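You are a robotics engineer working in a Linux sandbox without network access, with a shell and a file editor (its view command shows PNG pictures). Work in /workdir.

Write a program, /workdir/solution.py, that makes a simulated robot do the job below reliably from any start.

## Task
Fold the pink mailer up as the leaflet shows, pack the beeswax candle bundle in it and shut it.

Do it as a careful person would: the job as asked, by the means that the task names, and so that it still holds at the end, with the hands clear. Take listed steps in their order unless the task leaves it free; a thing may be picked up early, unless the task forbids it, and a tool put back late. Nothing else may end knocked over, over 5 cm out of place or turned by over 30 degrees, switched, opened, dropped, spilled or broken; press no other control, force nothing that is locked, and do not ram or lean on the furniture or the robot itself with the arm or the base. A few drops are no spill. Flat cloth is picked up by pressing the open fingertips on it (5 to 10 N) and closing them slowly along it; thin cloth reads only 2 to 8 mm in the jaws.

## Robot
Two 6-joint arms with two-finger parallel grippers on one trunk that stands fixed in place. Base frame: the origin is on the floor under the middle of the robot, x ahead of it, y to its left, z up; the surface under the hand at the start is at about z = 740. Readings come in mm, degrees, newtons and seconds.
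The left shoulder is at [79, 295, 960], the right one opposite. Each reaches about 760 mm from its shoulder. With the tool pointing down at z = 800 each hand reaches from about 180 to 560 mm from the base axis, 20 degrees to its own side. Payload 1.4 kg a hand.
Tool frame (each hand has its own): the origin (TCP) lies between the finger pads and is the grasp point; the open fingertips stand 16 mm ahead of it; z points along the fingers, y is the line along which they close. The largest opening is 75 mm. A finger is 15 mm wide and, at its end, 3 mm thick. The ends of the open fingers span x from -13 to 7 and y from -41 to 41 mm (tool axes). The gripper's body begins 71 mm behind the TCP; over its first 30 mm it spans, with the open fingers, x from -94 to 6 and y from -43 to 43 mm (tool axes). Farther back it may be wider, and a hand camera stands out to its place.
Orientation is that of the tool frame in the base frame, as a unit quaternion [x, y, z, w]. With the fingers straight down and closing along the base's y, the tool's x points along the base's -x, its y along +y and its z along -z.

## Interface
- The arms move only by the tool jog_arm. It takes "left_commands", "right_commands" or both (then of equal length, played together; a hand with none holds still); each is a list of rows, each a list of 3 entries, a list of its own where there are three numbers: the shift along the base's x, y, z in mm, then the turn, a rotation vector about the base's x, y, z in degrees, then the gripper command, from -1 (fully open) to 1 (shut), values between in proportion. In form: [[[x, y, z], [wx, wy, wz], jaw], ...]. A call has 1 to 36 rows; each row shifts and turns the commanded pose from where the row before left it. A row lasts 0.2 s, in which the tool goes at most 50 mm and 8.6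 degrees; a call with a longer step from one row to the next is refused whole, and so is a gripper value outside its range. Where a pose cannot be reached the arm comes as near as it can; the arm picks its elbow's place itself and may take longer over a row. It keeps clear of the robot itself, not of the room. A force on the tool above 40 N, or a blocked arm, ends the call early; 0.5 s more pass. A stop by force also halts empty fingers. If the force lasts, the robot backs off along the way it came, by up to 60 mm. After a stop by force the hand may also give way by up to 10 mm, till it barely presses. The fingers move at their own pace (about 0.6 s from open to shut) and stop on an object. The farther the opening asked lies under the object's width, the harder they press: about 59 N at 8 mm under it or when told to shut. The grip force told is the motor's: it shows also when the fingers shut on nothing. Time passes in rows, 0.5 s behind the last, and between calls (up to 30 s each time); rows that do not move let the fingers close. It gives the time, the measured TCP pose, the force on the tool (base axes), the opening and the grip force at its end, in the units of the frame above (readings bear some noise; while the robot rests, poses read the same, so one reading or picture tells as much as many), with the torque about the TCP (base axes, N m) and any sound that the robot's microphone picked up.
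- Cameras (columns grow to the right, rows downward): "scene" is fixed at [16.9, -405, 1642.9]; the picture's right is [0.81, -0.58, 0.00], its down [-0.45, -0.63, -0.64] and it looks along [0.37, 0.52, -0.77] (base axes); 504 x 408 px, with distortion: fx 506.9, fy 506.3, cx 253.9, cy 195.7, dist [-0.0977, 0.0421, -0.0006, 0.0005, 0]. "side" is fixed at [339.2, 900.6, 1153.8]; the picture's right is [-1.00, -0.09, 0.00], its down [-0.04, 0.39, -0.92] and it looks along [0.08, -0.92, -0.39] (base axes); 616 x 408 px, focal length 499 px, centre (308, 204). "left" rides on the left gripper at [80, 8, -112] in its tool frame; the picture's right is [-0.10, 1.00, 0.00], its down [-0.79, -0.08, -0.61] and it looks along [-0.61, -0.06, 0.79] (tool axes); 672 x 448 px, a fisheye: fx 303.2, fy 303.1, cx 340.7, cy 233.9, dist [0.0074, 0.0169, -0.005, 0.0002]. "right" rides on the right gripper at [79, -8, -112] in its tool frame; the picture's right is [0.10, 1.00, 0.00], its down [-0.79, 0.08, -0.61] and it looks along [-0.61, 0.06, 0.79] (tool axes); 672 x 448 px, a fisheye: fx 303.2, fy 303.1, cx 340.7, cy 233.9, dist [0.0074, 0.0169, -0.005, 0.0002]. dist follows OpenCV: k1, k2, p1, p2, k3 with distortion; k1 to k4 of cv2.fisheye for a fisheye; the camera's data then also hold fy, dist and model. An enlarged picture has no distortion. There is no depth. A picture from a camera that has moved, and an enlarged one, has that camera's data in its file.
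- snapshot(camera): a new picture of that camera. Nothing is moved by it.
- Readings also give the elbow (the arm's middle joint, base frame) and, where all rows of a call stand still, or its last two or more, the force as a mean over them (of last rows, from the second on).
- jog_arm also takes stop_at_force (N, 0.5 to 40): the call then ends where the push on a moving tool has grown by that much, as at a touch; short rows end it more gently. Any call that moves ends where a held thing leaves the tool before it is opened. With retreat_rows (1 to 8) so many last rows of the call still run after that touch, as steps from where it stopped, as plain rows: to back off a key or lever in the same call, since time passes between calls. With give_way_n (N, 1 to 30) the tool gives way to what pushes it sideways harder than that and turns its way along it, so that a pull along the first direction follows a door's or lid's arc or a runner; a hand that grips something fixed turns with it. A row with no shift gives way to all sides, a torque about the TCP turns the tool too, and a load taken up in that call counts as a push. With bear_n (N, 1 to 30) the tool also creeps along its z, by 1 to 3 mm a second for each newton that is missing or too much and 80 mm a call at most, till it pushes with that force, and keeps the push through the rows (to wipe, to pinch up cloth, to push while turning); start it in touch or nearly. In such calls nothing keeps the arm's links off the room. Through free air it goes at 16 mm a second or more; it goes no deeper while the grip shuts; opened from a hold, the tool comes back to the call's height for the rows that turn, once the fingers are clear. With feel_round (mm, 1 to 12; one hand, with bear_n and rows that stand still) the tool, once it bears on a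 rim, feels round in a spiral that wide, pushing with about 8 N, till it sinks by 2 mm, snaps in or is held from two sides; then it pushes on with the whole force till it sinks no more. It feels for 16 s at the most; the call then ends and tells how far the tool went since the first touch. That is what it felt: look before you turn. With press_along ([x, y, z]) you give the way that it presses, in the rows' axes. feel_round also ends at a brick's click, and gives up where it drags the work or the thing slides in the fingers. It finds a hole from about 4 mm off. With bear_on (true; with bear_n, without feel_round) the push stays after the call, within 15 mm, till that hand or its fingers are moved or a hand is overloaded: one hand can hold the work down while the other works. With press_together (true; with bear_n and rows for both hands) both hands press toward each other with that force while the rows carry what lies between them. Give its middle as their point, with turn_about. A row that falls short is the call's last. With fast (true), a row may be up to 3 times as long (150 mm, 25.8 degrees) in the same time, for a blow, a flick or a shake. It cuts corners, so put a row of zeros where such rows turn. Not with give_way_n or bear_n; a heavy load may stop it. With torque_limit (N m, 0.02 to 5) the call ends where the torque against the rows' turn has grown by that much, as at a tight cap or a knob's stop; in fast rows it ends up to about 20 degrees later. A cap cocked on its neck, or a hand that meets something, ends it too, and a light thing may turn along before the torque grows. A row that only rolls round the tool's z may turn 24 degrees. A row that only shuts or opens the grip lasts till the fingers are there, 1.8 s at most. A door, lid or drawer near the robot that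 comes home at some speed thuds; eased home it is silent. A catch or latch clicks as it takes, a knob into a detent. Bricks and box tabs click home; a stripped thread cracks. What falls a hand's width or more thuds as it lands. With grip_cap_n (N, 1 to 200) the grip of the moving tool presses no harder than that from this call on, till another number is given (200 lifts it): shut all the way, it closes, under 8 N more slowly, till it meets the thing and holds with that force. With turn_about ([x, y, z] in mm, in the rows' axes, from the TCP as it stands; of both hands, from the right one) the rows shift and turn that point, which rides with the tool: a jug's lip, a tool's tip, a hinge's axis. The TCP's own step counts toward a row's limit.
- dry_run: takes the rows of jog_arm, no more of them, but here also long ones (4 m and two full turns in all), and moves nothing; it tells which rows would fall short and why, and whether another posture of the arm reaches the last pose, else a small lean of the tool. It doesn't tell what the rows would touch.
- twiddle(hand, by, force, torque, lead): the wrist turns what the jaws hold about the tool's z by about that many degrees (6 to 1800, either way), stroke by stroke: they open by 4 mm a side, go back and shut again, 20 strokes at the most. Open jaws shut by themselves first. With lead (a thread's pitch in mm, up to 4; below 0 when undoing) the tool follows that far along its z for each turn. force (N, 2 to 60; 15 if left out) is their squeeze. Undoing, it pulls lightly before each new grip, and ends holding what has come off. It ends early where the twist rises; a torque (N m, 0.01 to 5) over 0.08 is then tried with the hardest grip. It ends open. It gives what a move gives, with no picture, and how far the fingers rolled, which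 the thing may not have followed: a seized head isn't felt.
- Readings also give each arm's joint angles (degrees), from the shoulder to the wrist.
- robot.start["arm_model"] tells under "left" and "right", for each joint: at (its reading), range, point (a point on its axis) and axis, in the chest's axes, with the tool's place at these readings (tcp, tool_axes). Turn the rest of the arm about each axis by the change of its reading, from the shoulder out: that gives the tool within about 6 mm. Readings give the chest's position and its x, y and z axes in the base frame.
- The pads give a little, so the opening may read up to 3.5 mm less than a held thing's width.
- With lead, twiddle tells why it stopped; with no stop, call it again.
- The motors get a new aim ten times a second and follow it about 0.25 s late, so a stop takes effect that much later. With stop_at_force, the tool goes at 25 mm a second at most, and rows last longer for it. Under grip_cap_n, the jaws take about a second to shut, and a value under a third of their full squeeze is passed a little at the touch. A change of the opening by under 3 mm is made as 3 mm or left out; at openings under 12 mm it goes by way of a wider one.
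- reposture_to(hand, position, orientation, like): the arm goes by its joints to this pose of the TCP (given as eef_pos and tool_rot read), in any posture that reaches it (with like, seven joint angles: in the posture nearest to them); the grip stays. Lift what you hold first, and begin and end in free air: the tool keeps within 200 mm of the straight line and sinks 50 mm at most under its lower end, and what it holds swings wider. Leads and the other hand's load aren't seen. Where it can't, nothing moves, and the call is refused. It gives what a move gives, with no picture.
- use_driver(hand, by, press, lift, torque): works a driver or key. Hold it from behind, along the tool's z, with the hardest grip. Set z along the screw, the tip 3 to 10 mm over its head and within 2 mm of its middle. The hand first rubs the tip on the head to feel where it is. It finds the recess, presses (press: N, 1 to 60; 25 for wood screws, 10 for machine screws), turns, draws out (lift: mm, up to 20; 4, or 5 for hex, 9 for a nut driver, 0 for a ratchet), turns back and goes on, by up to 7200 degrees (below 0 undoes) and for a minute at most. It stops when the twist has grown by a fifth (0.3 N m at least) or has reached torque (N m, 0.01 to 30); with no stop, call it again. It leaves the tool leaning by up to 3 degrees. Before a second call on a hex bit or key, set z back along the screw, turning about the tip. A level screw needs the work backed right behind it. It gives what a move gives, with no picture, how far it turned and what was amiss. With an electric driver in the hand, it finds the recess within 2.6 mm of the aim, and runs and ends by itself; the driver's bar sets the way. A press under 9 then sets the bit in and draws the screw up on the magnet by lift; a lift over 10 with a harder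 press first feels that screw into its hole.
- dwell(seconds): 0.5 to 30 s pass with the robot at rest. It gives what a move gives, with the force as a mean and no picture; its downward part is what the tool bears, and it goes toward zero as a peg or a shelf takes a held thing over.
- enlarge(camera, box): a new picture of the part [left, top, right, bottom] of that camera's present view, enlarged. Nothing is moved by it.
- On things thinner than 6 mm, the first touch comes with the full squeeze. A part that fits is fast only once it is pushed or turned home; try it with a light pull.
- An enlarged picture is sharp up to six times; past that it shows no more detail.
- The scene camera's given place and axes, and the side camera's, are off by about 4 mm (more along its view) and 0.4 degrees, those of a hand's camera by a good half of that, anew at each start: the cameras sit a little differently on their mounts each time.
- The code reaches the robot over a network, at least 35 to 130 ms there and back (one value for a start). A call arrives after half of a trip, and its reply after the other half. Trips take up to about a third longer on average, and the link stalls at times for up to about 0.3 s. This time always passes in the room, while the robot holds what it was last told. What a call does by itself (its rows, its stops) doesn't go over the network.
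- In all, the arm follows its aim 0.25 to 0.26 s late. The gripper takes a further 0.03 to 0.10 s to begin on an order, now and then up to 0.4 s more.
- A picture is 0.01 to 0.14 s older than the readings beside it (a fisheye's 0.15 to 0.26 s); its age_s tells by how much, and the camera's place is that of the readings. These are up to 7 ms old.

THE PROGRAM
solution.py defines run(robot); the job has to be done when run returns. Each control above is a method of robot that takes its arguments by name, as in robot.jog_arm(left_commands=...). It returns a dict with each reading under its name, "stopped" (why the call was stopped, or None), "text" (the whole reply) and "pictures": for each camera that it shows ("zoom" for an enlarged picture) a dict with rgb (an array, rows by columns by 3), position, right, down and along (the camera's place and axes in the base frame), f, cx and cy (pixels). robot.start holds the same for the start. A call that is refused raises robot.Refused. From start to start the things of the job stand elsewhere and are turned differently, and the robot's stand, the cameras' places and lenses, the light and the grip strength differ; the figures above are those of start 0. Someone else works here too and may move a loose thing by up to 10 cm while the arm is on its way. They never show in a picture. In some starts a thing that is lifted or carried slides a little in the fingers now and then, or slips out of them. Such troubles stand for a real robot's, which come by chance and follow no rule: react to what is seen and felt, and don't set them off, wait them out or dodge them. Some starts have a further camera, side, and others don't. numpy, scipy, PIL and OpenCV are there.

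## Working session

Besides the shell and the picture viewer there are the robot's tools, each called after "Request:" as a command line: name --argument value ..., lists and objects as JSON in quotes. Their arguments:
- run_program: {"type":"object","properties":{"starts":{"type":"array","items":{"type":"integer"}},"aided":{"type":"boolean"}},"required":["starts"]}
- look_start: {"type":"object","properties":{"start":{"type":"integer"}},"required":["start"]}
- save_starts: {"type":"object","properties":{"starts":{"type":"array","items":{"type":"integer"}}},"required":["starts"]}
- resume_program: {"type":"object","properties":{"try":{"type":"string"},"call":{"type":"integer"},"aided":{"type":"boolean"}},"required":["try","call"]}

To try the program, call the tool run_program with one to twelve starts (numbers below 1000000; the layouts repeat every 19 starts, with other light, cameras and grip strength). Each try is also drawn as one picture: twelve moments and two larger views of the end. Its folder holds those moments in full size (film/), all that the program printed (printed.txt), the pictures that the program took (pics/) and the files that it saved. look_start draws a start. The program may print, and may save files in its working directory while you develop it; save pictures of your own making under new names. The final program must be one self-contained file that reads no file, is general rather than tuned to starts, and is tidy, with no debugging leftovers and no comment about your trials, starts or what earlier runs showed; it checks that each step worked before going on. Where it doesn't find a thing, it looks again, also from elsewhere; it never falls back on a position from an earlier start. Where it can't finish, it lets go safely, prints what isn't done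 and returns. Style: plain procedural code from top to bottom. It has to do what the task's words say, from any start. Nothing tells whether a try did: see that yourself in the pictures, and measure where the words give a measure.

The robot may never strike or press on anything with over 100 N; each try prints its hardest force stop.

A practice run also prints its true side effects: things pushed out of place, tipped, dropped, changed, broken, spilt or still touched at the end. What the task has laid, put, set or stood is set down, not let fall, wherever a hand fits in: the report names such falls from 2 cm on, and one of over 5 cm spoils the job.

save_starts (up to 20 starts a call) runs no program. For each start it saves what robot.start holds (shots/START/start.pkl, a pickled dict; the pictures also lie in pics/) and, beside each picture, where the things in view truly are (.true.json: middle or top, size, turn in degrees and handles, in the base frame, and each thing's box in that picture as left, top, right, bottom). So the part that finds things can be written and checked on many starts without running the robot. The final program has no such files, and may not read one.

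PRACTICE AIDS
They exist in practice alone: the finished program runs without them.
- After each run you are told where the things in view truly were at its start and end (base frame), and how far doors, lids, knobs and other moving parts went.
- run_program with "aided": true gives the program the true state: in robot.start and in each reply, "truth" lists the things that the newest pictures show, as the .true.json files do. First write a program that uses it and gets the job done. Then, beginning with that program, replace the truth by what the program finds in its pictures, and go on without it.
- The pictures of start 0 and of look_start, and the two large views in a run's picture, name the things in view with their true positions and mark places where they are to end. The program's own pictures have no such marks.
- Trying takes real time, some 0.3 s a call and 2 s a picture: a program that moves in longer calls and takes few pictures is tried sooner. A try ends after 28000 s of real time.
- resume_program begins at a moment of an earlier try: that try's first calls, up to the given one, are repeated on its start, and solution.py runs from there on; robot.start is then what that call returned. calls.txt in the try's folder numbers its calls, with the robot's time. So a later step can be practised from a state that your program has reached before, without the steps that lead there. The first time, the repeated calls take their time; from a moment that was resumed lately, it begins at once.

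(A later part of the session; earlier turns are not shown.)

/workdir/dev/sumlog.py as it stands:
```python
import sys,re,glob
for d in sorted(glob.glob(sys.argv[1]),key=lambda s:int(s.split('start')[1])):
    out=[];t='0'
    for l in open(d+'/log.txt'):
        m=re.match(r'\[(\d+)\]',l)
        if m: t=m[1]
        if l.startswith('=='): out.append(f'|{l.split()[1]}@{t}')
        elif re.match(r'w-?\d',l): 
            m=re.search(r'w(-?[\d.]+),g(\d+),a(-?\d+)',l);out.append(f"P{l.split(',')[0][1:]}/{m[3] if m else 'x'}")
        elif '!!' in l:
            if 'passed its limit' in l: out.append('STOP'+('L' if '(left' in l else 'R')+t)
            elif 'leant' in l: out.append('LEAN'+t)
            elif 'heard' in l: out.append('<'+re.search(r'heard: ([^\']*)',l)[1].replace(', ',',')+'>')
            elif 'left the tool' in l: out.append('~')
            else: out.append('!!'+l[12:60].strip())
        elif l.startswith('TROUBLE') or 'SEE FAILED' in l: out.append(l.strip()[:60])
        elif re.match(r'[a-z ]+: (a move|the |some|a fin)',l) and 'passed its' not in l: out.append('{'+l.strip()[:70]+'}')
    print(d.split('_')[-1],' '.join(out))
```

Request:
run_program --starts '[0,2,4,7,9,14,15,1]' --aided true

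```text
start 0: the program ran to its end; ended at 1501 s after 725 calls; force stops 2, the hardest at 40 N; side effects: none; picture: runs/093_start0/film.png
truly, at the start (base frame, mm): pink mailer middle [445.0, 175.0, 741.0], turned -23.0 degrees; beeswax candle bundle middle [310.0, -59.0, 757.0], turned -157.0 degrees; pink mailer inside top [447.0, 179.0, 743.0], turned -23.0 degrees; pink mailer left outer wall middle [333.0, 223.0, 741.0], turned to -0.0 degrees (shut 90.0, open 0.0); pink mailer left wall top middle [307.0, 234.0, 741.0], turned to 0.0 degrees (shut 90.0, open 0.0); pink mailer left inner wall middle [281.0, 245.0, 741.0], turned to 0.0 degrees (shut 90.0, open 0.0); pink mailer left back ear middle [369.0, 292.0, 741.0], turned to 0.0 degrees (shut 90.0, open 0.0); pink mailer left front ear middle [308.0, 149.0, 741.0], turned to -0.0 degrees (shut 90.0, open 0.0); pink mailer back wall middle [476.0, 248.0, 741.0], turned to -0.0 degrees (shut 90.0, open 0.0); pink mailer front wall middle [414.0, 102.0, 741.0], turned to 0.0 degrees (shut 90.0, open 0.0); pink mailer left lid wing middle [413.0, 361.0, 741.0], turned to 0.0 degrees (shut 90.0, open 0.0); pink mailer lid middle [507.0, 320.0, 741.0], turned to -0.0 degrees (shut 90.0, open 0.0); pink mailer right outer wall middle [557.0, 127.0, 741.0], turned to -0.0 degrees (shut 90.0, open 0.0); pink mailer right back ear middle [582.0, 202.0, 741.0], turned to 0.0 degrees (shut 90.0, open 0.0); pink mailer right front ear middle [521.0, 58.0, 741.0], turned to -0.0 degrees (shut 90.0, open 0.0); pink mailer tuck flap middle [536.0, 388.0, 741.0], turned to -0.0 degrees (shut 90.0, open 0.0)
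truly, at the end (base frame, mm): pink mailer middle [383.0, -3.0, 741.0], turned -94.0 degrees; beeswax candle bundle middle [384.0, -13.0, 760.0], turned -95.0 degrees; pink mailer inside top [387.0, -3.0, 743.0], turned -94.0 degrees; pink mailer left lid wing middle [434.0, 93.0, 846.0], turned to 35.8 degrees (shut 90.0, open 0.0); pink mailer left wall top middle [389.0, 90.0, 793.0], turned to 85.6 degrees (shut 90.0, open 0.0); pink mailer left back ear middle [420.0, 87.0, 766.0], turned to 89.5 degrees (shut 90.0, open 0.0); pink mailer left outer wall middle [389.0, 93.0, 767.0], turned to 89.4 degrees (shut 90.0, open 0.0); pink mailer left inner wall middle [389.0, 86.0, 768.0], turned to 93.5 degrees (shut 90.0, open 0.0); pink mailer tuck flap middle [423.0, -6.0, 913.0], turned to 44.2 degrees (shut 90.0, open 0.0); pink mailer left front ear middle [358.0, 92.0, 766.0], turned to 89.5 degrees (shut 90.0, open 0.0); pink mailer lid middle [438.0, -7.0, 845.0], turned to -0.2 degrees (shut 90.0, open 0.0); pink mailer back wall middle [437.0, -7.0, 767.0], turned to 89.4 degrees (shut 90.0, open 0.0); pink mailer right lid wing middle [414.0, -96.0, 846.0], turned to 70.0 degrees (shut 90.0, open 0.0); pink mailer front wall middle [328.0, 1.0, 767.0], turned to 89.4 degrees (shut 90.0, open 0.0); pink mailer right wall top middle [376.0, -95.0, 793.0], turned to 86.2 degrees (shut 90.0, open 0.0); pink mailer right inner wall middle [376.0, -92.0, 768.0], turned to 93.0 degrees (shut 90.0, open 0.0)
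truly, parts that move: pink mailer left outer wall turns from 90 (shut) to 0 (open) degrees: -0 at the start, -1.4 to 90.5 on the way, 89.4 at the end; pink mailer left wall top turns from 90 (shut) to 0 (open) degrees: 0 at the start, -0.2 to 103 on the way, 85.6 at the end; pink mailer left inner wall turns from 90 (shut) to 0 (open) degrees: 0 at the start, -0.1 to 110.3 on the way, 93.5 at the end; pink mailer left back ear turns from 90 (shut) to 0 (open) degrees: 0 at the start, -21.4 to 144.1 on the way, 89.5 at the end; pink mailer left front ear turns from 90 (shut) to 0 (open) degrees: -0 at the start, -27.8 to 149.5 on the way, 89.5 at the end; pink mailer back wall turns from 90 (shut) to 0 (open) degrees: -0 at the start, -0.1 to 145.6 on the way, 89.4 at the end; pink mailer front wall turns from 90 (shut) to 0 (open) degrees: 0 at the start, 0 to 148 on the way, 89.4 at the end; pink mailer left lid wing turns from 90 (shut) to 0 (open) degrees: 0 at the start, 0 to 104.4 on the way, 35.8 at the end
close_mailer TROUBLE the mailer is not seen where it should be

start 2: the program ran to its end; ended at 1361 s after 703 calls; force stops 5, the hardest at 40 N; side effects: mailer is still touched; picture: runs/093_start2/film.png
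truly, at the start (base frame, mm): pink mailer middle [309.0, 56.0, 741.0], turned -139.0 degrees; beeswax candle bundle middle [300.0, -224.0, 757.0], turned 7.0 degrees; pink mailer inside top [311.0, 53.0, 743.0], turned -139.0 degrees; pink mailer right lid wing middle [335.0, -131.0, 741.0], turned to 0.0 degrees (shut 90.0, open 0.0); pink mailer front wall middle [257.0, 116.0, 741.0], turned to 0.0 degrees (shut 90.0, open 0.0); pink mailer left outer wall middle [400.0, 136.0, 741.0], turned to -0.0 degrees (shut 90.0, open 0.0); pink mailer back wall middle [361.0, -4.0, 741.0], turned to -0.0 degrees (shut 90.0, open 0.0); pink mailer left front ear middle [345.0, 191.0, 741.0], turned to -0.0 degrees (shut 90.0, open 0.0); pink mailer left wall top middle [422.0, 155.0, 741.0], turned to 0.0 degrees (shut 90.0, open 0.0); pink mailer tuck flap middle [460.0, -119.0, 741.0], turned to -0.0 degrees (shut 90.0, open 0.0); pink mailer left back ear middle [447.0, 73.0, 741.0], turned to 0.0 degrees (shut 90.0, open 0.0); pink mailer right back ear middle [272.0, -79.0, 741.0], turned to 0.0 degrees (shut 90.0, open 0.0); pink mailer lid middle [412.0, -63.0, 741.0], turned to -0.0 degrees (shut 90.0, open 0.0); pink mailer right outer wall middle [217.0, -24.0, 741.0], turned to -0.0 degrees (shut 90.0, open 0.0); pink mailer left inner wall middle [444.0, 173.0, 741.0], turned to 0.0 degrees (shut 90.0, open 0.0); pink mailer right front ear middle [170.0, 39.0, 741.0], turned to -0.0 degrees (shut 90.0, open 0.0)
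truly, at the end (base frame, mm): pink mailer middle [395.0, 12.0, 741.0], turned -92.0 degrees; beeswax candle bundle middle [401.0, -345.0, 757.0], turned 0.0 degrees; pink mailer inside top [399.0, 11.0, 743.0], turned -92.0 degrees; pink mailer right front ear middle [358.0, -81.0, 769.0], turned to 86.6 degrees (shut 90.0, open 0.0); pink mailer front wall middle [337.0, 14.0, 767.0], turned to 82.3 degrees (shut 90.0, open 0.0); pink mailer right back ear middle [425.0, -85.0, 768.0], turned to 83.4 degrees (shut 90.0, open 0.0); pink mailer left wall top middle [398.0, 104.0, 794.0], turned to 69.8 degrees (shut 90.0, open 0.0); pink mailer back wall middle [451.0, 10.0, 767.0], turned to 84.7 degrees (shut 90.0, open 0.0); pink mailer right outer wall middle [391.0, -110.0, 742.0], turned to 0.7 degrees (shut 90.0, open 0.0); pink mailer left lid wing middle [461.0, 112.0, 846.0], turned to 0.7 degrees (shut 90.0, open 0.0); pink mailer left inner wall middle [398.0, 100.0, 770.0], turned to 107.5 degrees (shut 90.0, open 0.0); pink mailer left front ear middle [364.0, 105.0, 769.0], turned to 89.4 degrees (shut 90.0, open 0.0); pink mailer left outer wall middle [398.0, 107.0, 767.0], turned to 89.7 degrees (shut 90.0, open 0.0); pink mailer left back ear middle [431.0, 103.0, 768.0], turned to 89.5 degrees (shut 90.0, open 0.0); pink mailer right wall top middle [390.0, -139.0, 742.0], turned to 0.4 degrees (shut 90.0, open 0.0); pink mailer lid middle [458.0, 9.0, 845.0], turned to 0.3 degrees (shut 90.0, open 0.0)
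truly, parts that move: pink mailer right lid wing turns from 90 (shut) to 0 (open) degrees: 0 at the start, 0 to 0.5 on the way, 0.2 at the end; pink mailer front wall turns from 90 (shut) to 0 (open) degrees: 0 at the start, 0 to 147.8 on the way, 82.3 at the end; pink mailer left outer wall turns from 90 (shut) to 0 (open) degrees: -0 at the start, -0 to 90.5 on the way, 89.7 at the end; pink mailer back wall turns from 90 (shut) to 0 (open) degrees: -0 at the start, -0 to 153.8 on the way, 84.7 at the end; pink mailer left front ear turns from 90 (shut) to 0 (open) degrees: -0 at the start, -27.5 to 152.3 on the way, 89.4 at the end; pink mailer left wall top turns from 90 (shut) to 0 (open) degrees: 0 at the start, -0.2 to 103.3 on the way, 69.8 at the end; pink mailer tuck flap turns from 90 (shut) to 0 (open) degrees: -0 at the start, -30.7 to 96 on the way, 2.4 at the end; pink mailer left back ear turns from 90 (shut) to 0 (open) degrees: 0 at the start, -55.1 to 144.6 on the way, 89.5 at the end
side1 TROUBLE locking the left wall did not work

start 4: the program ran to its end; ended at 1540 s after 761 calls; force stops 0; side effects: none; picture: runs/093_start4/film.png
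truly, at the start (base frame, mm): pink mailer middle [276.0, 292.0, 741.0], turned -75.0 degrees; beeswax candle bundle middle [375.0, -53.0, 757.0], turned -25.0 degrees; pink mailer inside top [280.0, 293.0, 743.0], turned -75.0 degrees; pink mailer right inner wall middle [321.0, 119.0, 741.0], turned to 0.0 degrees (shut 90.0, open 0.0); pink mailer right wall top middle [314.0, 147.0, 741.0], turned to 0.0 degrees (shut 90.0, open 0.0); pink mailer right front ear middle [230.0, 160.0, 741.0], turned to -0.0 degrees (shut 90.0, open 0.0); pink mailer right outer wall middle [307.0, 174.0, 741.0], turned to -0.0 degrees (shut 90.0, open 0.0); pink mailer right back ear middle [381.0, 200.0, 741.0], turned to 0.0 degrees (shut 90.0, open 0.0); pink mailer front wall middle [199.0, 272.0, 741.0], turned to 0.0 degrees (shut 90.0, open 0.0); pink mailer back wall middle [353.0, 312.0, 741.0], turned to -0.0 degrees (shut 90.0, open 0.0); pink mailer left outer wall middle [245.0, 410.0, 741.0], turned to -0.0 degrees (shut 90.0, open 0.0); pink mailer left front ear middle [171.0, 384.0, 741.0], turned to -0.0 degrees (shut 90.0, open 0.0); pink mailer left back ear middle [322.0, 424.0, 741.0], turned to 0.0 degrees (shut 90.0, open 0.0); pink mailer left wall top middle [238.0, 437.0, 741.0], turned to 0.0 degrees (shut 90.0, open 0.0); pink mailer lid middle [428.0, 332.0, 741.0], turned to -0.0 degrees (shut 90.0, open 0.0); pink mailer left inner wall middle [231.0, 465.0, 741.0], turned to 0.0 degrees (shut 90.0, open 0.0)
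truly, at the end (base frame, mm): pink mailer middle [395.0, 3.0, 741.0], turned -101.0 degrees; beeswax candle bundle middle [399.0, -4.0, 760.0], turned 83.0 degrees; pink mailer inside top [399.0, 2.0, 743.0], turned -101.0 degrees; pink mailer right wall top middle [377.0, -88.0, 793.0], turned to 84.0 degrees (shut 90.0, open 0.0); pink mailer right outer wall middle [377.0, -91.0, 767.0], turned to 89.5 degrees (shut 90.0, open 0.0); pink mailer right front ear middle [347.0, -82.0, 766.0], turned to 89.5 degrees (shut 90.0, open 0.0); pink mailer right inner wall middle [378.0, -84.0, 768.0], turned to 95.2 degrees (shut 90.0, open 0.0); pink mailer right lid wing middle [379.0, -80.0, 772.0], turned to 88.8 degrees (shut 90.0, open 0.0); pink mailer right back ear middle [407.0, -94.0, 765.0], turned to 89.5 degrees (shut 90.0, open 0.0); pink mailer left front ear middle [382.0, 100.0, 766.0], turned to 89.5 degrees (shut 90.0, open 0.0); pink mailer left wall top middle [413.0, 94.0, 793.0], turned to 84.2 degrees (shut 90.0, open 0.0); pink mailer left outer wall middle [413.0, 97.0, 767.0], turned to 89.5 degrees (shut 90.0, open 0.0); pink mailer left inner wall middle [412.0, 90.0, 768.0], turned to 95.0 degrees (shut 90.0, open 0.0); pink mailer left lid wing middle [411.0, 86.0, 772.0], turned to 88.8 degrees (shut 90.0, open 0.0); pink mailer left back ear middle [442.0, 88.0, 765.0], turned to 89.5 degrees (shut 90.0, open 0.0); pink mailer lid middle [396.0, 3.0, 790.0], turned to 91.4 degrees (shut 90.0, open 0.0)
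truly, parts that move: pink mailer right inner wall turns from 90 (shut) to 0 (open) degrees: 0 at the start, -0.1 to 112.5 on the way, 95.2 at the end; pink mailer right wall top turns from 90 (shut) to 0 (open) degrees: 0 at the start, -0.1 to 109 on the way, 84 at the end; pink mailer right front ear turns from 90 (shut) to 0 (open) degrees: -0 at the start, -27.8 to 153.2 on the way, 89.5 at the end; pink mailer right outer wall turns from 90 (shut) to 0 (open) degrees: -0 at the start, -0 to 90.5 on the way, 89.5 at the end; pink mailer right back ear turns from 90 (shut) to 0 (open) degrees: 0 at the start, -22.6 to 144.3 on the way, 89.5 at the end; pink mailer front wall turns from 90 (shut) to 0 (open) degrees: 0 at the start, 0 to 148.2 on the way, 89.3 at the end; pink mailer back wall turns from 90 (shut) to 0 (open) degrees: -0 at the start, -0.1 to 146.1 on the way, 91.1 at the end; pink mailer left outer wall turns from 90 (shut) to 0 (open) degrees: -0 at the start, -0 to 90.5 on the way, 89.5 at the end

start 7: the program ran to its end; ended at 1170 s after 553 calls; force stops 3, the hardest at 40 N; side effects: none; picture: runs/093_start7/film.png
truly, at the start (base frame, mm): pink mailer middle [303.0, -69.0, 741.0], turned -13.0 degrees; beeswax candle bundle middle [368.0, -263.0, 757.0], turned -169.0 degrees; pink mailer inside top [304.0, -65.0, 743.0], turned -13.0 degrees; pink mailer back wall middle [321.0, 8.0, 741.0], turned to -0.0 degrees (shut 90.0, open 0.0); pink mailer left back ear middle [208.0, 33.0, 741.0], turned to 0.0 degrees (shut 90.0, open 0.0); pink mailer lid middle [338.0, 84.0, 741.0], turned to -0.0 degrees (shut 90.0, open 0.0); pink mailer left outer wall middle [184.0, -42.0, 741.0], turned to -0.0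 degrees (shut 90.0, open 0.0); pink mailer left lid wing middle [238.0, 109.0, 741.0], turned to 0.0 degrees (shut 90.0, open 0.0); pink mailer left wall top middle [156.0, -35.0, 741.0], turned to -0.0 degrees (shut 90.0, open 0.0); pink mailer left inner wall middle [129.0, -29.0, 741.0], turned to -0.0 degrees (shut 90.0, open 0.0); pink mailer front wall middle [285.0, -146.0, 741.0], turned to 0.0 degrees (shut 90.0, open 0.0); pink mailer right back ear middle [433.0, -19.0, 741.0], turned to 0.0 degrees (shut 90.0, open 0.0); pink mailer left front ear middle [172.0, -119.0, 741.0], turned to -0.0 degrees (shut 90.0, open 0.0); pink mailer tuck flap middle [355.0, 157.0, 741.0], turned to -0.0 degrees (shut 90.0, open 0.0); pink mailer right lid wing middle [439.0, 62.0, 741.0], turned to 0.0 degrees (shut 90.0, open 0.0); pink mailer right outer wall middle [421.0, -97.0, 741.0], turned to -0.0 degrees (shut 90.0, open 0.0)
truly, at the end (base frame, mm): pink mailer middle [186.0, -115.0, 741.0], turned -74.0 degrees; beeswax candle bundle middle [382.0, -348.0, 757.0], turned 179.0 degrees; pink mailer inside top [190.0, -114.0, 743.0], turned -74.0 degrees; pink mailer right lid wing middle [316.0, -186.0, 832.0], turned to 0.9 degrees (shut 90.0, open 0.0); pink mailer right inner wall middle [235.0, -287.0, 742.0], turned to 0.1 degrees (shut 90.0, open 0.0); pink mailer right wall top middle [227.0, -260.0, 742.0], turned to 0.2 degrees (shut 90.0, open 0.0); pink mailer right back ear middle [281.0, -209.0, 762.0], turned to 0.5 degrees (shut 90.0, open 0.0); pink mailer right outer wall middle [219.0, -232.0, 742.0], turned to 0.0 degrees (shut 90.0, open 0.0); pink mailer right front ear middle [159.0, -243.0, 765.0], turned to -12.8 degrees (shut 90.0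, open 0.0); pink mailer tuck flap middle [323.0, -77.0, 896.0], turned to 1.5 degrees (shut 90.0, open 0.0); pink mailer lid middle [288.0, -87.0, 831.0], turned to 1.1 degrees (shut 90.0, open 0.0); pink mailer back wall middle [251.0, -97.0, 764.0], turned to 59.3 degrees (shut 90.0, open 0.0); pink mailer front wall middle [133.0, -130.0, 767.0], turned to 86.8 degrees (shut 90.0, open 0.0); pink mailer left lid wing middle [261.0, 12.0, 832.0], turned to 1.2 degrees (shut 90.0, open 0.0); pink mailer left back ear middle [218.0, 14.0, 763.0], turned to 1.2 degrees (shut 90.0, open 0.0); pink mailer left front ear middle [98.0, -20.0, 765.0], turned to -9.4 degrees (shut 90.0, open 0.0)
truly, parts that move: pink mailer back wall turns from 90 (shut) to 0 (open) degrees: -0 at the start, -0.1 to 122.9 on the way, 59.3 at the end; pink mailer left back ear turns from 90 (shut) to 0 (open) degrees: 0 at the start, 0 to 1.9 on the way, 1.2 at the end; pink mailer lid turns from 90 (shut) to 0 (open) degrees: -0 at the start, -0.1 to 6.3 on the way, 1.1 at the end; pink mailer left outer wall turns from 90 (shut) to 0 (open) degrees: -0 at the start, -0 to 2 on the way, 0.3 at the end; pink mailer left lid wing turns from 90 (shut) to 0 (open) degrees: 0 at the start, 0 to 1.3 on the way, 1.2 at the end; pink mailer left wall top turns from 90 (shut) to 0 (open) degrees: -0 at the start, -1.4 to -0 on the way, -0.2 at the end; pink mailer left inner wall turns from 90 (shut) to 0 (open) degrees: -0 at the start, -1.5 to -0 on the way, -0.4 at the end; pink mailer front wall turns from 90 (shut) to 0 (open) degrees: 0 at the start, 0 to 148.4 on the way, 86.8 at the end
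raise_back2 TROUBLE folding the back did not work

start 9: the program ran to its end; ended at 1264 s after 613 calls; force stops 1, the hardest at 40 N; side effects: none; picture: runs/093_start9/film.png
truly, at the start (base frame, mm): pink mailer middle [312.0, 97.0, 741.0], turned -147.0 degrees; beeswax candle bundle middle [338.0, -238.0, 757.0], turned -25.0 degrees; pink mailer inside top [314.0, 93.0, 743.0], turned -147.0 degrees; pink mailer right lid wing middle [313.0, -92.0, 741.0], turned to 0.0 degrees (shut 90.0, open 0.0); pink mailer front wall middle [269.0, 163.0, 741.0], turned to 0.0 degrees (shut 90.0, open 0.0); pink mailer back wall middle [356.0, 30.0, 741.0], turned to -0.0 degrees (shut 90.0, open 0.0); pink mailer right back ear middle [258.0, -32.0, 741.0], turned to 0.0 degrees (shut 90.0, open 0.0); pink mailer lid middle [398.0, -35.0, 741.0], turned to -0.0 degrees (shut 90.0, open 0.0); pink mailer left outer wall middle [414.0, 163.0, 741.0], turned to -0.0 degrees (shut 90.0, open 0.0); pink mailer tuck flap middle [438.0, -98.0, 741.0], turned to -0.0 degrees (shut 90.0, open 0.0); pink mailer right outer wall middle [210.0, 30.0, 741.0], turned to -0.0 degrees (shut 90.0, open 0.0); pink mailer left front ear middle [367.0, 225.0, 741.0], turned to -0.0 degrees (shut 90.0, open 0.0); pink mailer right front ear middle [173.0, 99.0, 741.0], turned to -0.0 degrees (shut 90.0, open 0.0); pink mailer left back ear middle [452.0, 94.0, 741.0], turned to 0.0 degrees (shut 90.0, open 0.0); pink mailer left wall top middle [438.0, 179.0, 741.0], turned to 0.0 degrees (shut 90.0, open 0.0); pink mailer right wall top middle [186.0, 15.0, 741.0], turned to 0.0 degrees (shut 90.0, open 0.0)
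truly, at the end (base frame, mm): pink mailer middle [412.0, 6.0, 741.0], turned -102.0 degrees; beeswax candle bundle middle [412.0, 2.0, 760.0], turned 84.0 degrees; pink mailer inside top [416.0, 5.0, 743.0], turned -102.0 degrees; pink mailer tuck flap middle [454.0, -3.0, 913.0], turned to 44.3 degrees (shut 90.0, open 0.0); pink mailer lid middle [467.0, -5.0, 845.0], turned to -2.3 degrees (shut 90.0, open 0.0); pink mailer right lid wing middle [431.0, -86.0, 847.0], turned to 85.6 degrees (shut 90.0, open 0.0); pink mailer left lid wing middle [478.0, 95.0, 846.0], turned to 31.9 degrees (shut 90.0, open 0.0); pink mailer right wall top middle [393.0, -84.0, 793.0], turned to 85.9 degrees (shut 90.0, open 0.0); pink mailer left wall top middle [431.0, 97.0, 793.0], turned to 85.7 degrees (shut 90.0, open 0.0); pink mailer front wall middle [359.0, 18.0, 767.0], turned to 89.4 degrees (shut 90.0, open 0.0); pink mailer back wall middle [465.0, -5.0, 767.0], turned to 90.2 degrees (shut 90.0, open 0.0); pink mailer right inner wall middle [394.0, -81.0, 768.0], turned to 93.3 degrees (shut 90.0, open 0.0); pink mailer right outer wall middle [392.0, -88.0, 767.0], turned to 89.4 degrees (shut 90.0, open 0.0); pink mailer right front ear middle [363.0, -78.0, 766.0], turned to 89.5 degrees (shut 90.0, open 0.0); pink mailer right back ear middle [423.0, -91.0, 766.0], turned to 89.5 degrees (shut 90.0, open 0.0); pink mailer left inner wall middle [431.0, 93.0, 768.0], turned to 93.5 degrees (shut 90.0, open 0.0)
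truly, parts that move: pink mailer right lid wing turns from 90 (shut) to 0 (open) degrees: 0 at the start, 0 to 150.2 on the way, 85.6 at the end; pink mailer front wall turns from 90 (shut) to 0 (open) degrees: 0 at the start, 0 to 147.5 on the way, 89.4 at the end; pink mailer back wall turns from 90 (shut) to 0 (open) degrees: -0 at the start, -0.1 to 148.4 on the way, 90.2 at the end; pink mailer right back ear turns from 90 (shut) to 0 (open) degrees: 0 at the start, -39 to 145.8 on the way, 89.5 at the end; pink mailer lid turns from 90 (shut) to 0 (open) degrees: -0 at the start, -37.5 to 9.7 on the way, -2.3 at the end; pink mailer left outer wall turns from 90 (shut) to 0 (open) degrees: -0 at the start, -0 to 90.5 on the way, 89.5 at the end; pink mailer tuck flap turns from 90 (shut) to 0 (open) degrees: -0 at the start, -38.2 to 96.8 on the way, 44.3 at the end; pink mailer right outer wall turns from 90 (shut) to 0 (open) degrees: -0 at the start, -7.3 to 90.5 on the way, 89.4 at the end
close_mailer TROUBLE the left hand cannot reach [509. 114. 815.]

start 14: the program ran to its end; ended at 725 s after 426 calls; force stops 0; side effects: none; picture: runs/093_start14/film.png
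truly, at the start (base frame, mm): pink mailer middle [479.0, 18.0, 741.0], turned -118.0 degrees; beeswax candle bundle middle [478.0, -241.0, 757.0], turned 111.0 degrees; pink mailer inside top [483.0, 16.0, 743.0], turned -118.0 degrees; pink mailer right inner wall middle [395.0, -139.0, 741.0], turned to 0.0 degrees (shut 90.0, open 0.0); pink mailer right wall top middle [408.0, -114.0, 741.0], turned to 0.0 degrees (shut 90.0, open 0.0); pink mailer right outer wall middle [422.0, -89.0, 741.0], turned to -0.0 degrees (shut 90.0, open 0.0); pink mailer front wall middle [409.0, 56.0, 741.0], turned to 0.0 degrees (shut 90.0, open 0.0); pink mailer right back ear middle [494.0, -121.0, 741.0], turned to 0.0 degrees (shut 90.0, open 0.0); pink mailer right front ear middle [356.0, -47.0, 741.0], turned to -0.0 degrees (shut 90.0, open 0.0); pink mailer left front ear middle [465.0, 157.0, 741.0], turned to -0.0 degrees (shut 90.0, open 0.0); pink mailer right lid wing middle [571.0, -147.0, 741.0], turned to 0.0 degrees (shut 90.0, open 0.0); pink mailer left outer wall middle [536.0, 125.0, 741.0], turned to -0.0 degrees (shut 90.0, open 0.0); pink mailer back wall middle [549.0, -19.0, 741.0], turned to -0.0 degrees (shut 90.0, open 0.0); pink mailer left wall top middle [550.0, 151.0, 741.0], turned to 0.0 degrees (shut 90.0, open 0.0); pink mailer left inner wall middle [563.0, 176.0, 741.0], turned to 0.0 degrees (shut 90.0, open 0.0); pink mailer lid middle [618.0, -56.0, 741.0], turned to -0.0 degrees (shut 90.0, open 0.0)
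truly, at the end (base frame, mm): pink mailer middle [348.0, 67.0, 742.0], turned -14.0 degrees; beeswax candle bundle middle [390.0, -348.0, 757.0], turned -179.0 degrees; pink mailer inside top [349.0, 71.0, 743.0], turned -14.0 degrees; pink mailer tuck flap middle [377.0, 187.0, 905.0], turned to 4.3 degrees (shut 90.0, open 0.0); pink mailer left lid wing middle [271.0, 185.0, 838.0], turned to 0.2 degrees (shut 90.0, open 0.0); pink mailer lid middle [370.0, 160.0, 836.0], turned to -0.8 degrees (shut 90.0, open 0.0); pink mailer left back ear middle [250.0, 157.0, 764.0], turned to 0.6 degrees (shut 90.0, open 0.0); pink mailer back wall middle [363.0, 129.0, 765.0], turned to 67.0 degrees (shut 90.0, open 0.0); pink mailer right lid wing middle [470.0, 135.0, 838.0], turned to 0.5 degrees (shut 90.0, open 0.0); pink mailer left outer wall middle [230.0, 97.0, 741.0], turned to -1.2 degrees (shut 90.0, open 0.0); pink mailer left wall top middle [202.0, 104.0, 740.0], turned to 0.1 degrees (shut 90.0, open 0.0); pink mailer left inner wall middle [174.0, 110.0, 740.0], turned to 0.0 degrees (shut 90.0, open 0.0); pink mailer front wall middle [334.0, 13.0, 767.0], turned to 86.5 degrees (shut 90.0, open 0.0); pink mailer right front ear middle [445.0, -18.0, 766.0], turned to -9.9 degrees (shut 90.0, open 0.0); pink mailer right back ear middle [473.0, 95.0, 767.0], turned to 17.5 degrees (shut 90.0, open 0.0); pink mailer left front ear middle [221.0, 37.0, 765.0], turned to -11.7 degrees (shut 90.0, open 0.0)
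truly, parts that move: pink mailer right inner wall turns from 90 (shut) to 0 (open) degrees: 0 at the start, 0 to 1.3 on the way, 1 at the end; pink mailer right wall top turns from 90 (shut) to 0 (open) degrees: 0 at the start, -0.1 to 1.4 on the way, 0.9 at the end; pink mailer right outer wall turns from 90 (shut) to 0 (open) degrees: -0 at the start, -3.6 to 0.6 on the way, -0.2 at the end; pink mailer front wall turns from 90 (shut) to 0 (open) degrees: 0 at the start, 0 to 147.5 on the way, 86.5 at the end; pink mailer right back ear turns from 90 (shut) to 0 (open) degrees: 0 at the start, -0.1 to 109.4 on the way, 17.5 at the end; pink mailer right front ear turns from 90 (shut) to 0 (open) degrees: -0 at the start, -26.5 to -0 on the way, -9.9 at the end; pink mailer left front ear turns from 90 (shut) to 0 (open) degrees: -0 at the start, -26.5 to 0.7 on the way, -11.7 at the end; pink mailer right lid wing turns from 90 (shut) to 0 (open) degrees: 0 at the start, 0 to 0.6 on the way, 0.5 at the end
raise_back2 TROUBLE folding the back did not work

start 15: the program ran to its end; ended at 845 s after 529 calls; force stops 3, the hardest at 40 N; side effects: mailer front is still touched; picture: runs/093_start15/film.png
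truly, at the start (base frame, mm): pink mailer middle [269.0, 149.0, 741.0], turned -49.0 degrees; beeswax candle bundle middle [242.0, -292.0, 757.0], turned 159.0 degrees; pink mailer inside top [272.0, 152.0, 743.0], turned -49.0 degrees; pink mailer back wall middle [329.0, 202.0, 741.0], turned to -0.0 degrees (shut 90.0, open 0.0); pink mailer lid middle [388.0, 254.0, 741.0], turned to -0.0 degrees (shut 90.0, open 0.0); pink mailer right back ear middle [405.0, 114.0, 741.0], turned to 0.0 degrees (shut 90.0, open 0.0); pink mailer right lid wing middle [456.0, 177.0, 741.0], turned to 0.0 degrees (shut 90.0, open 0.0); pink mailer right outer wall middle [350.0, 58.0, 741.0], turned to -0.0 degrees (shut 90.0, open 0.0); pink mailer left back ear middle [251.0, 288.0, 741.0], turned to 0.0 degrees (shut 90.0, open 0.0); pink mailer left lid wing middle [320.0, 332.0, 741.0], turned to 0.0 degrees (shut 90.0, open 0.0); pink mailer tuck flap middle [443.0, 302.0, 741.0], turned to -0.0 degrees (shut 90.0, open 0.0); pink mailer right wall top middle [369.0, 37.0, 741.0], turned to 0.0 degrees (shut 90.0, open 0.0); pink mailer left outer wall middle [189.0, 241.0, 741.0], turned to -0.0 degrees (shut 90.0, open 0.0); pink mailer front wall middle [210.0, 97.0, 741.0], turned to 0.0 degrees (shut 90.0, open 0.0); pink mailer right front ear middle [287.0, 11.0, 741.0], turned to -0.0 degrees (shut 90.0, open 0.0); pink mailer right inner wall middle [387.0, 15.0, 741.0], turned to 0.0 degrees (shut 90.0, open 0.0)
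truly, at the end (base frame, mm): pink mailer middle [338.0, 51.0, 741.0], turned -10.0 degrees; beeswax candle bundle middle [402.0, -353.0, 757.0], turned 179.0 degrees; pink mailer inside top [339.0, 55.0, 743.0], turned -10.0 degrees; pink mailer front wall middle [328.0, -4.0, 767.0], turned to 87.0 degrees (shut 90.0, open 0.0); pink mailer tuck flap middle [364.0, 189.0, 897.0], turned to 3.9 degrees (shut 90.0, open 0.0); pink mailer right front ear middle [441.0, -28.0, 765.0], turned to -8.9 degrees (shut 90.0, open 0.0); pink mailer left front ear middle [214.0, 13.0, 765.0], turned to -9.1 degrees (shut 90.0, open 0.0); pink mailer back wall middle [350.0, 116.0, 764.0], turned to 61.1 degrees (shut 90.0, open 0.0); pink mailer right outer wall middle [458.0, 29.0, 742.0], turned to 0.2 degrees (shut 90.0, open 0.0); pink mailer left outer wall middle [219.0, 73.0, 742.0], turned to 0.4 degrees (shut 90.0, open 0.0); pink mailer lid middle [357.0, 154.0, 832.0], turned to -0.9 degrees (shut 90.0, open 0.0); pink mailer right wall top middle [486.0, 24.0, 742.0], turned to 0.0 degrees (shut 90.0, open 0.0); pink mailer left wall top middle [190.0, 78.0, 742.0], turned to -0.3 degrees (shut 90.0, open 0.0); pink mailer left lid wing middle [256.0, 173.0, 833.0], turned to 0.4 degrees (shut 90.0, open 0.0); pink mailer right lid wing middle [458.0, 136.0, 833.0], turned to 0.6 degrees (shut 90.0, open 0.0); pink mailer right back ear middle [464.0, 95.0, 763.0], turned to 0.3 degrees (shut 90.0, open 0.0)
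truly, parts that move: pink mailer back wall turns from 90 (shut) to 0 (open) degrees: -0 at the start, -0 to 123.3 on the way, 61.1 at the end; pink mailer lid turns from 90 (shut) to 0 (open) degrees: -0 at the start, -1 to 6.3 on the way, -0.9 at the end; pink mailer right back ear turns from 90 (shut) to 0 (open) degrees: 0 at the start, 0 to 0.6 on the way, 0.3 at the end; pink mailer right lid wing turns from 90 (shut) to 0 (open) degrees: 0 at the start, 0 to 0.8 on the way, 0.6 at the end; pink mailer right outer wall turns from 90 (shut) to 0 (open) degrees: -0 at the start, -0 to 1.1 on the way, 0.2 at the end; pink mailer left back ear turns from 90 (shut) to 0 (open) degrees: 0 at the start, -3.2 to 0.5 on the way, -0.3 at the end; pink mailer left lid wing turns from 90 (shut) to 0 (open) degrees: 0 at the start, 0 to 0.6 on the way, 0.4 at the end; pink mailer tuck flap turns from 90 (shut) to 0 (open) degrees: -0 at the start, -32.7 to 81.4 on the way, 3.9 at the end
raise_back2 TROUBLE folding the back did not work

start 1: the program ran to its end; ended at 2107 s after 977 calls; force stops 2, the hardest at 40 N; side effects: mailer is still touched; picture: runs/093_start1/film.png
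truly, at the start (base frame, mm): pink mailer middle [233.0, 217.0, 741.0], turned -117.0 degrees; beeswax candle bundle middle [247.0, -105.0, 757.0], turned -52.0 degrees; pink mailer inside top [236.0, 215.0, 743.0], turned -117.0 degrees; pink mailer left wall top middle [302.0, 351.0, 741.0], turned to 0.0 degrees (shut 90.0, open 0.0); pink mailer right back ear middle [249.0, 78.0, 741.0], turned to 0.0 degrees (shut 90.0, open 0.0); pink mailer left outer wall middle [288.0, 325.0, 741.0], turned to -0.0 degrees (shut 90.0, open 0.0); pink mailer left inner wall middle [315.0, 376.0, 741.0], turned to 0.0 degrees (shut 90.0, open 0.0); pink mailer left front ear middle [216.0, 356.0, 741.0], turned to -0.0 degrees (shut 90.0, open 0.0); pink mailer right lid wing middle [327.0, 53.0, 741.0], turned to 0.0 degrees (shut 90.0, open 0.0); pink mailer right outer wall middle [177.0, 109.0, 741.0], turned to -0.0 degrees (shut 90.0, open 0.0); pink mailer right wall top middle [164.0, 83.0, 741.0], turned to 0.0 degrees (shut 90.0, open 0.0); pink mailer left back ear middle [355.0, 284.0, 741.0], turned to 0.0 degrees (shut 90.0, open 0.0); pink mailer right inner wall middle [151.0, 58.0, 741.0], turned to 0.0 degrees (shut 90.0, open 0.0); pink mailer back wall middle [304.0, 181.0, 741.0], turned to -0.0 degrees (shut 90.0, open 0.0); pink mailer lid middle [373.0, 145.0, 741.0], turned to -0.0 degrees (shut 90.0, open 0.0); pink mailer front wall middle [162.0, 253.0, 741.0], turned to 0.0 degrees (shut 90.0, open 0.0)
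truly, at the end (base frame, mm): pink mailer middle [395.0, -15.0, 741.0], turned -85.0 degrees; beeswax candle bundle middle [393.0, -348.0, 757.0], turned -1.0 degrees; pink mailer inside top [399.0, -14.0, 743.0], turned -85.0 degrees; pink mailer left inner wall middle [387.0, 74.0, 768.0], turned to 94.4 degrees (shut 90.0, open 0.0); pink mailer left outer wall middle [386.0, 81.0, 767.0], turned to 89.5 degrees (shut 90.0, open 0.0); pink mailer left front ear middle [357.0, 75.0, 765.0], turned to 89.5 degrees (shut 90.0, open 0.0); pink mailer left wall top middle [387.0, 78.0, 793.0], turned to 84.8 degrees (shut 90.0, open 0.0); pink mailer left back ear middle [418.0, 80.0, 766.0], turned to 89.4 degrees (shut 90.0, open 0.0); pink mailer right lid wing middle [449.0, -108.0, 847.0], turned to 45.6 degrees (shut 90.0, open 0.0); pink mailer front wall middle [341.0, -19.0, 767.0], turned to 91.2 degrees (shut 90.0, open 0.0); pink mailer back wall middle [449.0, -10.0, 767.0], turned to 88.0 degrees (shut 90.0, open 0.0); pink mailer right front ear middle [372.0, -117.0, 765.0], turned to 72.3 degrees (shut 90.0, open 0.0); pink mailer right back ear middle [434.0, -107.0, 766.0], turned to 83.0 degrees (shut 90.0, open 0.0); pink mailer lid middle [453.0, -10.0, 845.0], turned to -1.5 degrees (shut 90.0, open 0.0); pink mailer left lid wing middle [444.0, 93.0, 846.0], turned to 0.5 degrees (shut 90.0, open 0.0); pink mailer tuck flap middle [457.0, -10.0, 919.0], turned to 3.0 degrees (shut 90.0, open 0.0)
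truly, parts that move: pink mailer left wall top turns from 90 (shut) to 0 (open) degrees: 0 at the start, -0.1 to 104.3 on the way, 84.8 at the end; pink mailer right back ear turns from 90 (shut) to 0 (open) degrees: 0 at the start, -37.7 to 144.8 on the way, 83 at the end; pink mailer left outer wall turns from 90 (shut) to 0 (open) degrees: -0 at the start, -0.6 to 90.5 on the way, 89.5 at the end; pink mailer left inner wall turns from 90 (shut) to 0 (open) degrees: 0 at the start, -0.1 to 112.3 on the way, 94.4 at the end; pink mailer left front ear turns from 90 (shut) to 0 (open) degrees: -0 at the start, -27.8 to 151.1 on the way, 89.5 at the end; pink mailer right lid wing turns from 90 (shut) to 0 (open) degrees: 0 at the start, 0 to 152.5 on the way, 45.6 at the end; pink mailer right outer wall turns from 90 (shut) to 0 (open) degrees: -0 at the start, -0 to 91.3 on the way, 4.2 at the end; pink mailer right wall top turns from 90 (shut) to 0 (open) degrees: 0 at the start, -4 to 32.5 on the way, 1 at the end
side2 TROUBLE locking the right wall did not work
```

```bash
cd /workdir && python3 dev/sumlog.py 'runs/093_*' | cut -c1-400
```

```text
start0 |find_mailer@2 |calibrate@41 |clear_bundle@64 P16.7/0 P14.3/0 P14.1/0 P13.2/x P12.1/14 P11.9/x P14.4/x P16.5/x P17.1/x P14.8/55 P14.4/101 |bring_blank@398 |cal2@433 |raise_front@464 P14.6/x P-9.8/20 P15.3/67 STOPR521 |raise_back@578 |raise_back2@659 |turn_mailer@680 |ears1@750 |fold_ears@839 ~ ~ <click,click> |side1@934 ~ ~ <click,click> |side2@1125 LEAN1137 LEAN1137 LEAN1137 LEAN1137 LEAN1
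start1 |find_mailer@4 |calibrate@39 |clear_bundle@62 P17.6/51 P10.8/111 P14.5/1 P15.9/1 P15.7/0 P15.9/0 P17.3/0 P17.2/0 P17.2/0 P15.7/0 P17.5/1 P15.8/1 P16.6/0 P16.3/x P12.9/1 P12.4/1 P15.3/0 P14.7/x P13.2/2 P14.5/x P-9.2/20 |bring_blank@647 |cal2@683 |raise_front@714 P13.9/46 P16.5/100 |raise_back@825 |raise_back2@902 |turn_mailer@922 |ears1@980 |fold_ears@1091 ~ ~ ~ ~ ~ SEE FAILED 104 left [90. 
start2 |find_mailer@3 |calibrate@38 |clear_bundle@58 P17.1/50 P15.7/102 |bring_blank@159 |cal2@190 P16.8/0 P16.2/0 STOPL240 P15.7/0 P16.9/x P13.0/x P14.1/4 P14.2/x P-9.2/21 P17.6/106 |raise_front@452 P12.3/48 P14.5/96 |raise_back@553 |raise_back2@625 |turn_mailer@643 |ears1@700 |fold_ears@829 STOPL883 ~ ~ ~ ~ ~ ~ ~ ~ STOPR1055 SEE FAILED 92 left [102.  40.] ~ ~ ~ ~ ~ ~ TROUBLE locking the left wal
start4 |find_mailer@4 |calibrate@39 |clear_bundle@62 P16.2/52 P17.7/116 P15.4/0 P16.0/10 P17.1/60 |bring_blank@263 |cal2@297 |raise_front@328 P16.6/50 P15.3/75 |raise_back@436 |raise_back2@513 |turn_mailer@532 |ears1@590 |fold_ears@684 ~ SEE FAILED 74 left [94. 45.] SEE FAILED 75 left [90. 49.] SEE FAILED 76 scene [66. 36.] ~ <click,click> |side1@930 ~ ~ ~ <click,click> |side2@1102 SEE FAILED 95 l
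start7 |find_mailer@4 |calibrate@40 |clear_bundle@59 P16.4/0 P16.2/x STOPR99 P15.5/x P14.3/14 P15.6/50 |bring_blank@286 |cal2@319 |raise_front@350 P16.1/x P-9.7/22 P15.6/74 !!'left hand out of reach, approached as far as th {folding the back: a move ended early: out of reach} P11.8/x P-10.7/2 LEAN448 LEAN448 SEE FAILED 51 left [ 0. 33.] SEE FAILED 52 left [ 0. 33.] P13.3/x P-9.2/2 SEE FAILED 56 le
start9 |find_mailer@3 |calibrate@39 |clear_bundle@58 P15.6/51 P16.5/108 |bring_blank@161 |cal2@193 P15.8/1 P16.8/0 P15.2/0 P17.4/x P14.7/x P-10.5/20 P15.2/74 |raise_front@382 P10.0/0 P15.3/x P-11.0/23 P14.9/71 |raise_back@512 |raise_back2@587 SEE FAILED 55 left [ 8. 46.] SEE FAILED 56 left [46. 51.] |turn_mailer@641 |ears1@706 |fold_ears@801 ~ ~ ~ ~ <click,click> |side1@921 ~ ~ ~ ~ <click,click> |
start14 |find_mailer@3 |calibrate@39 |clear_bundle@59 !!!! 69.9 ['stopped in row 5 (left hand): the arm {fetching the blank: a move ended early: stopped in row 5 (left hand): } P17.2/51 P17.0/109 |bring_blank@199 |cal2@234 P14.6/19 P16.6/74 |raise_front@313 P16.9/45 ~ |raise_back@397 {folding the back: the left hand cannot reach [413. 241. 930.]} {folding the back: the left hand cannot reach [411.
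start15 |find_mailer@3 |calibrate@38 |clear_bundle@57 P16.0/0 P16.3/17 P16.0/x P14.4/x P15.7/x P15.4/69 |bring_blank@306 |cal2@339 |raise_front@370 P16.6/46 P17.5/74 |raise_back@476 TROUBLE folding the back did not work
```

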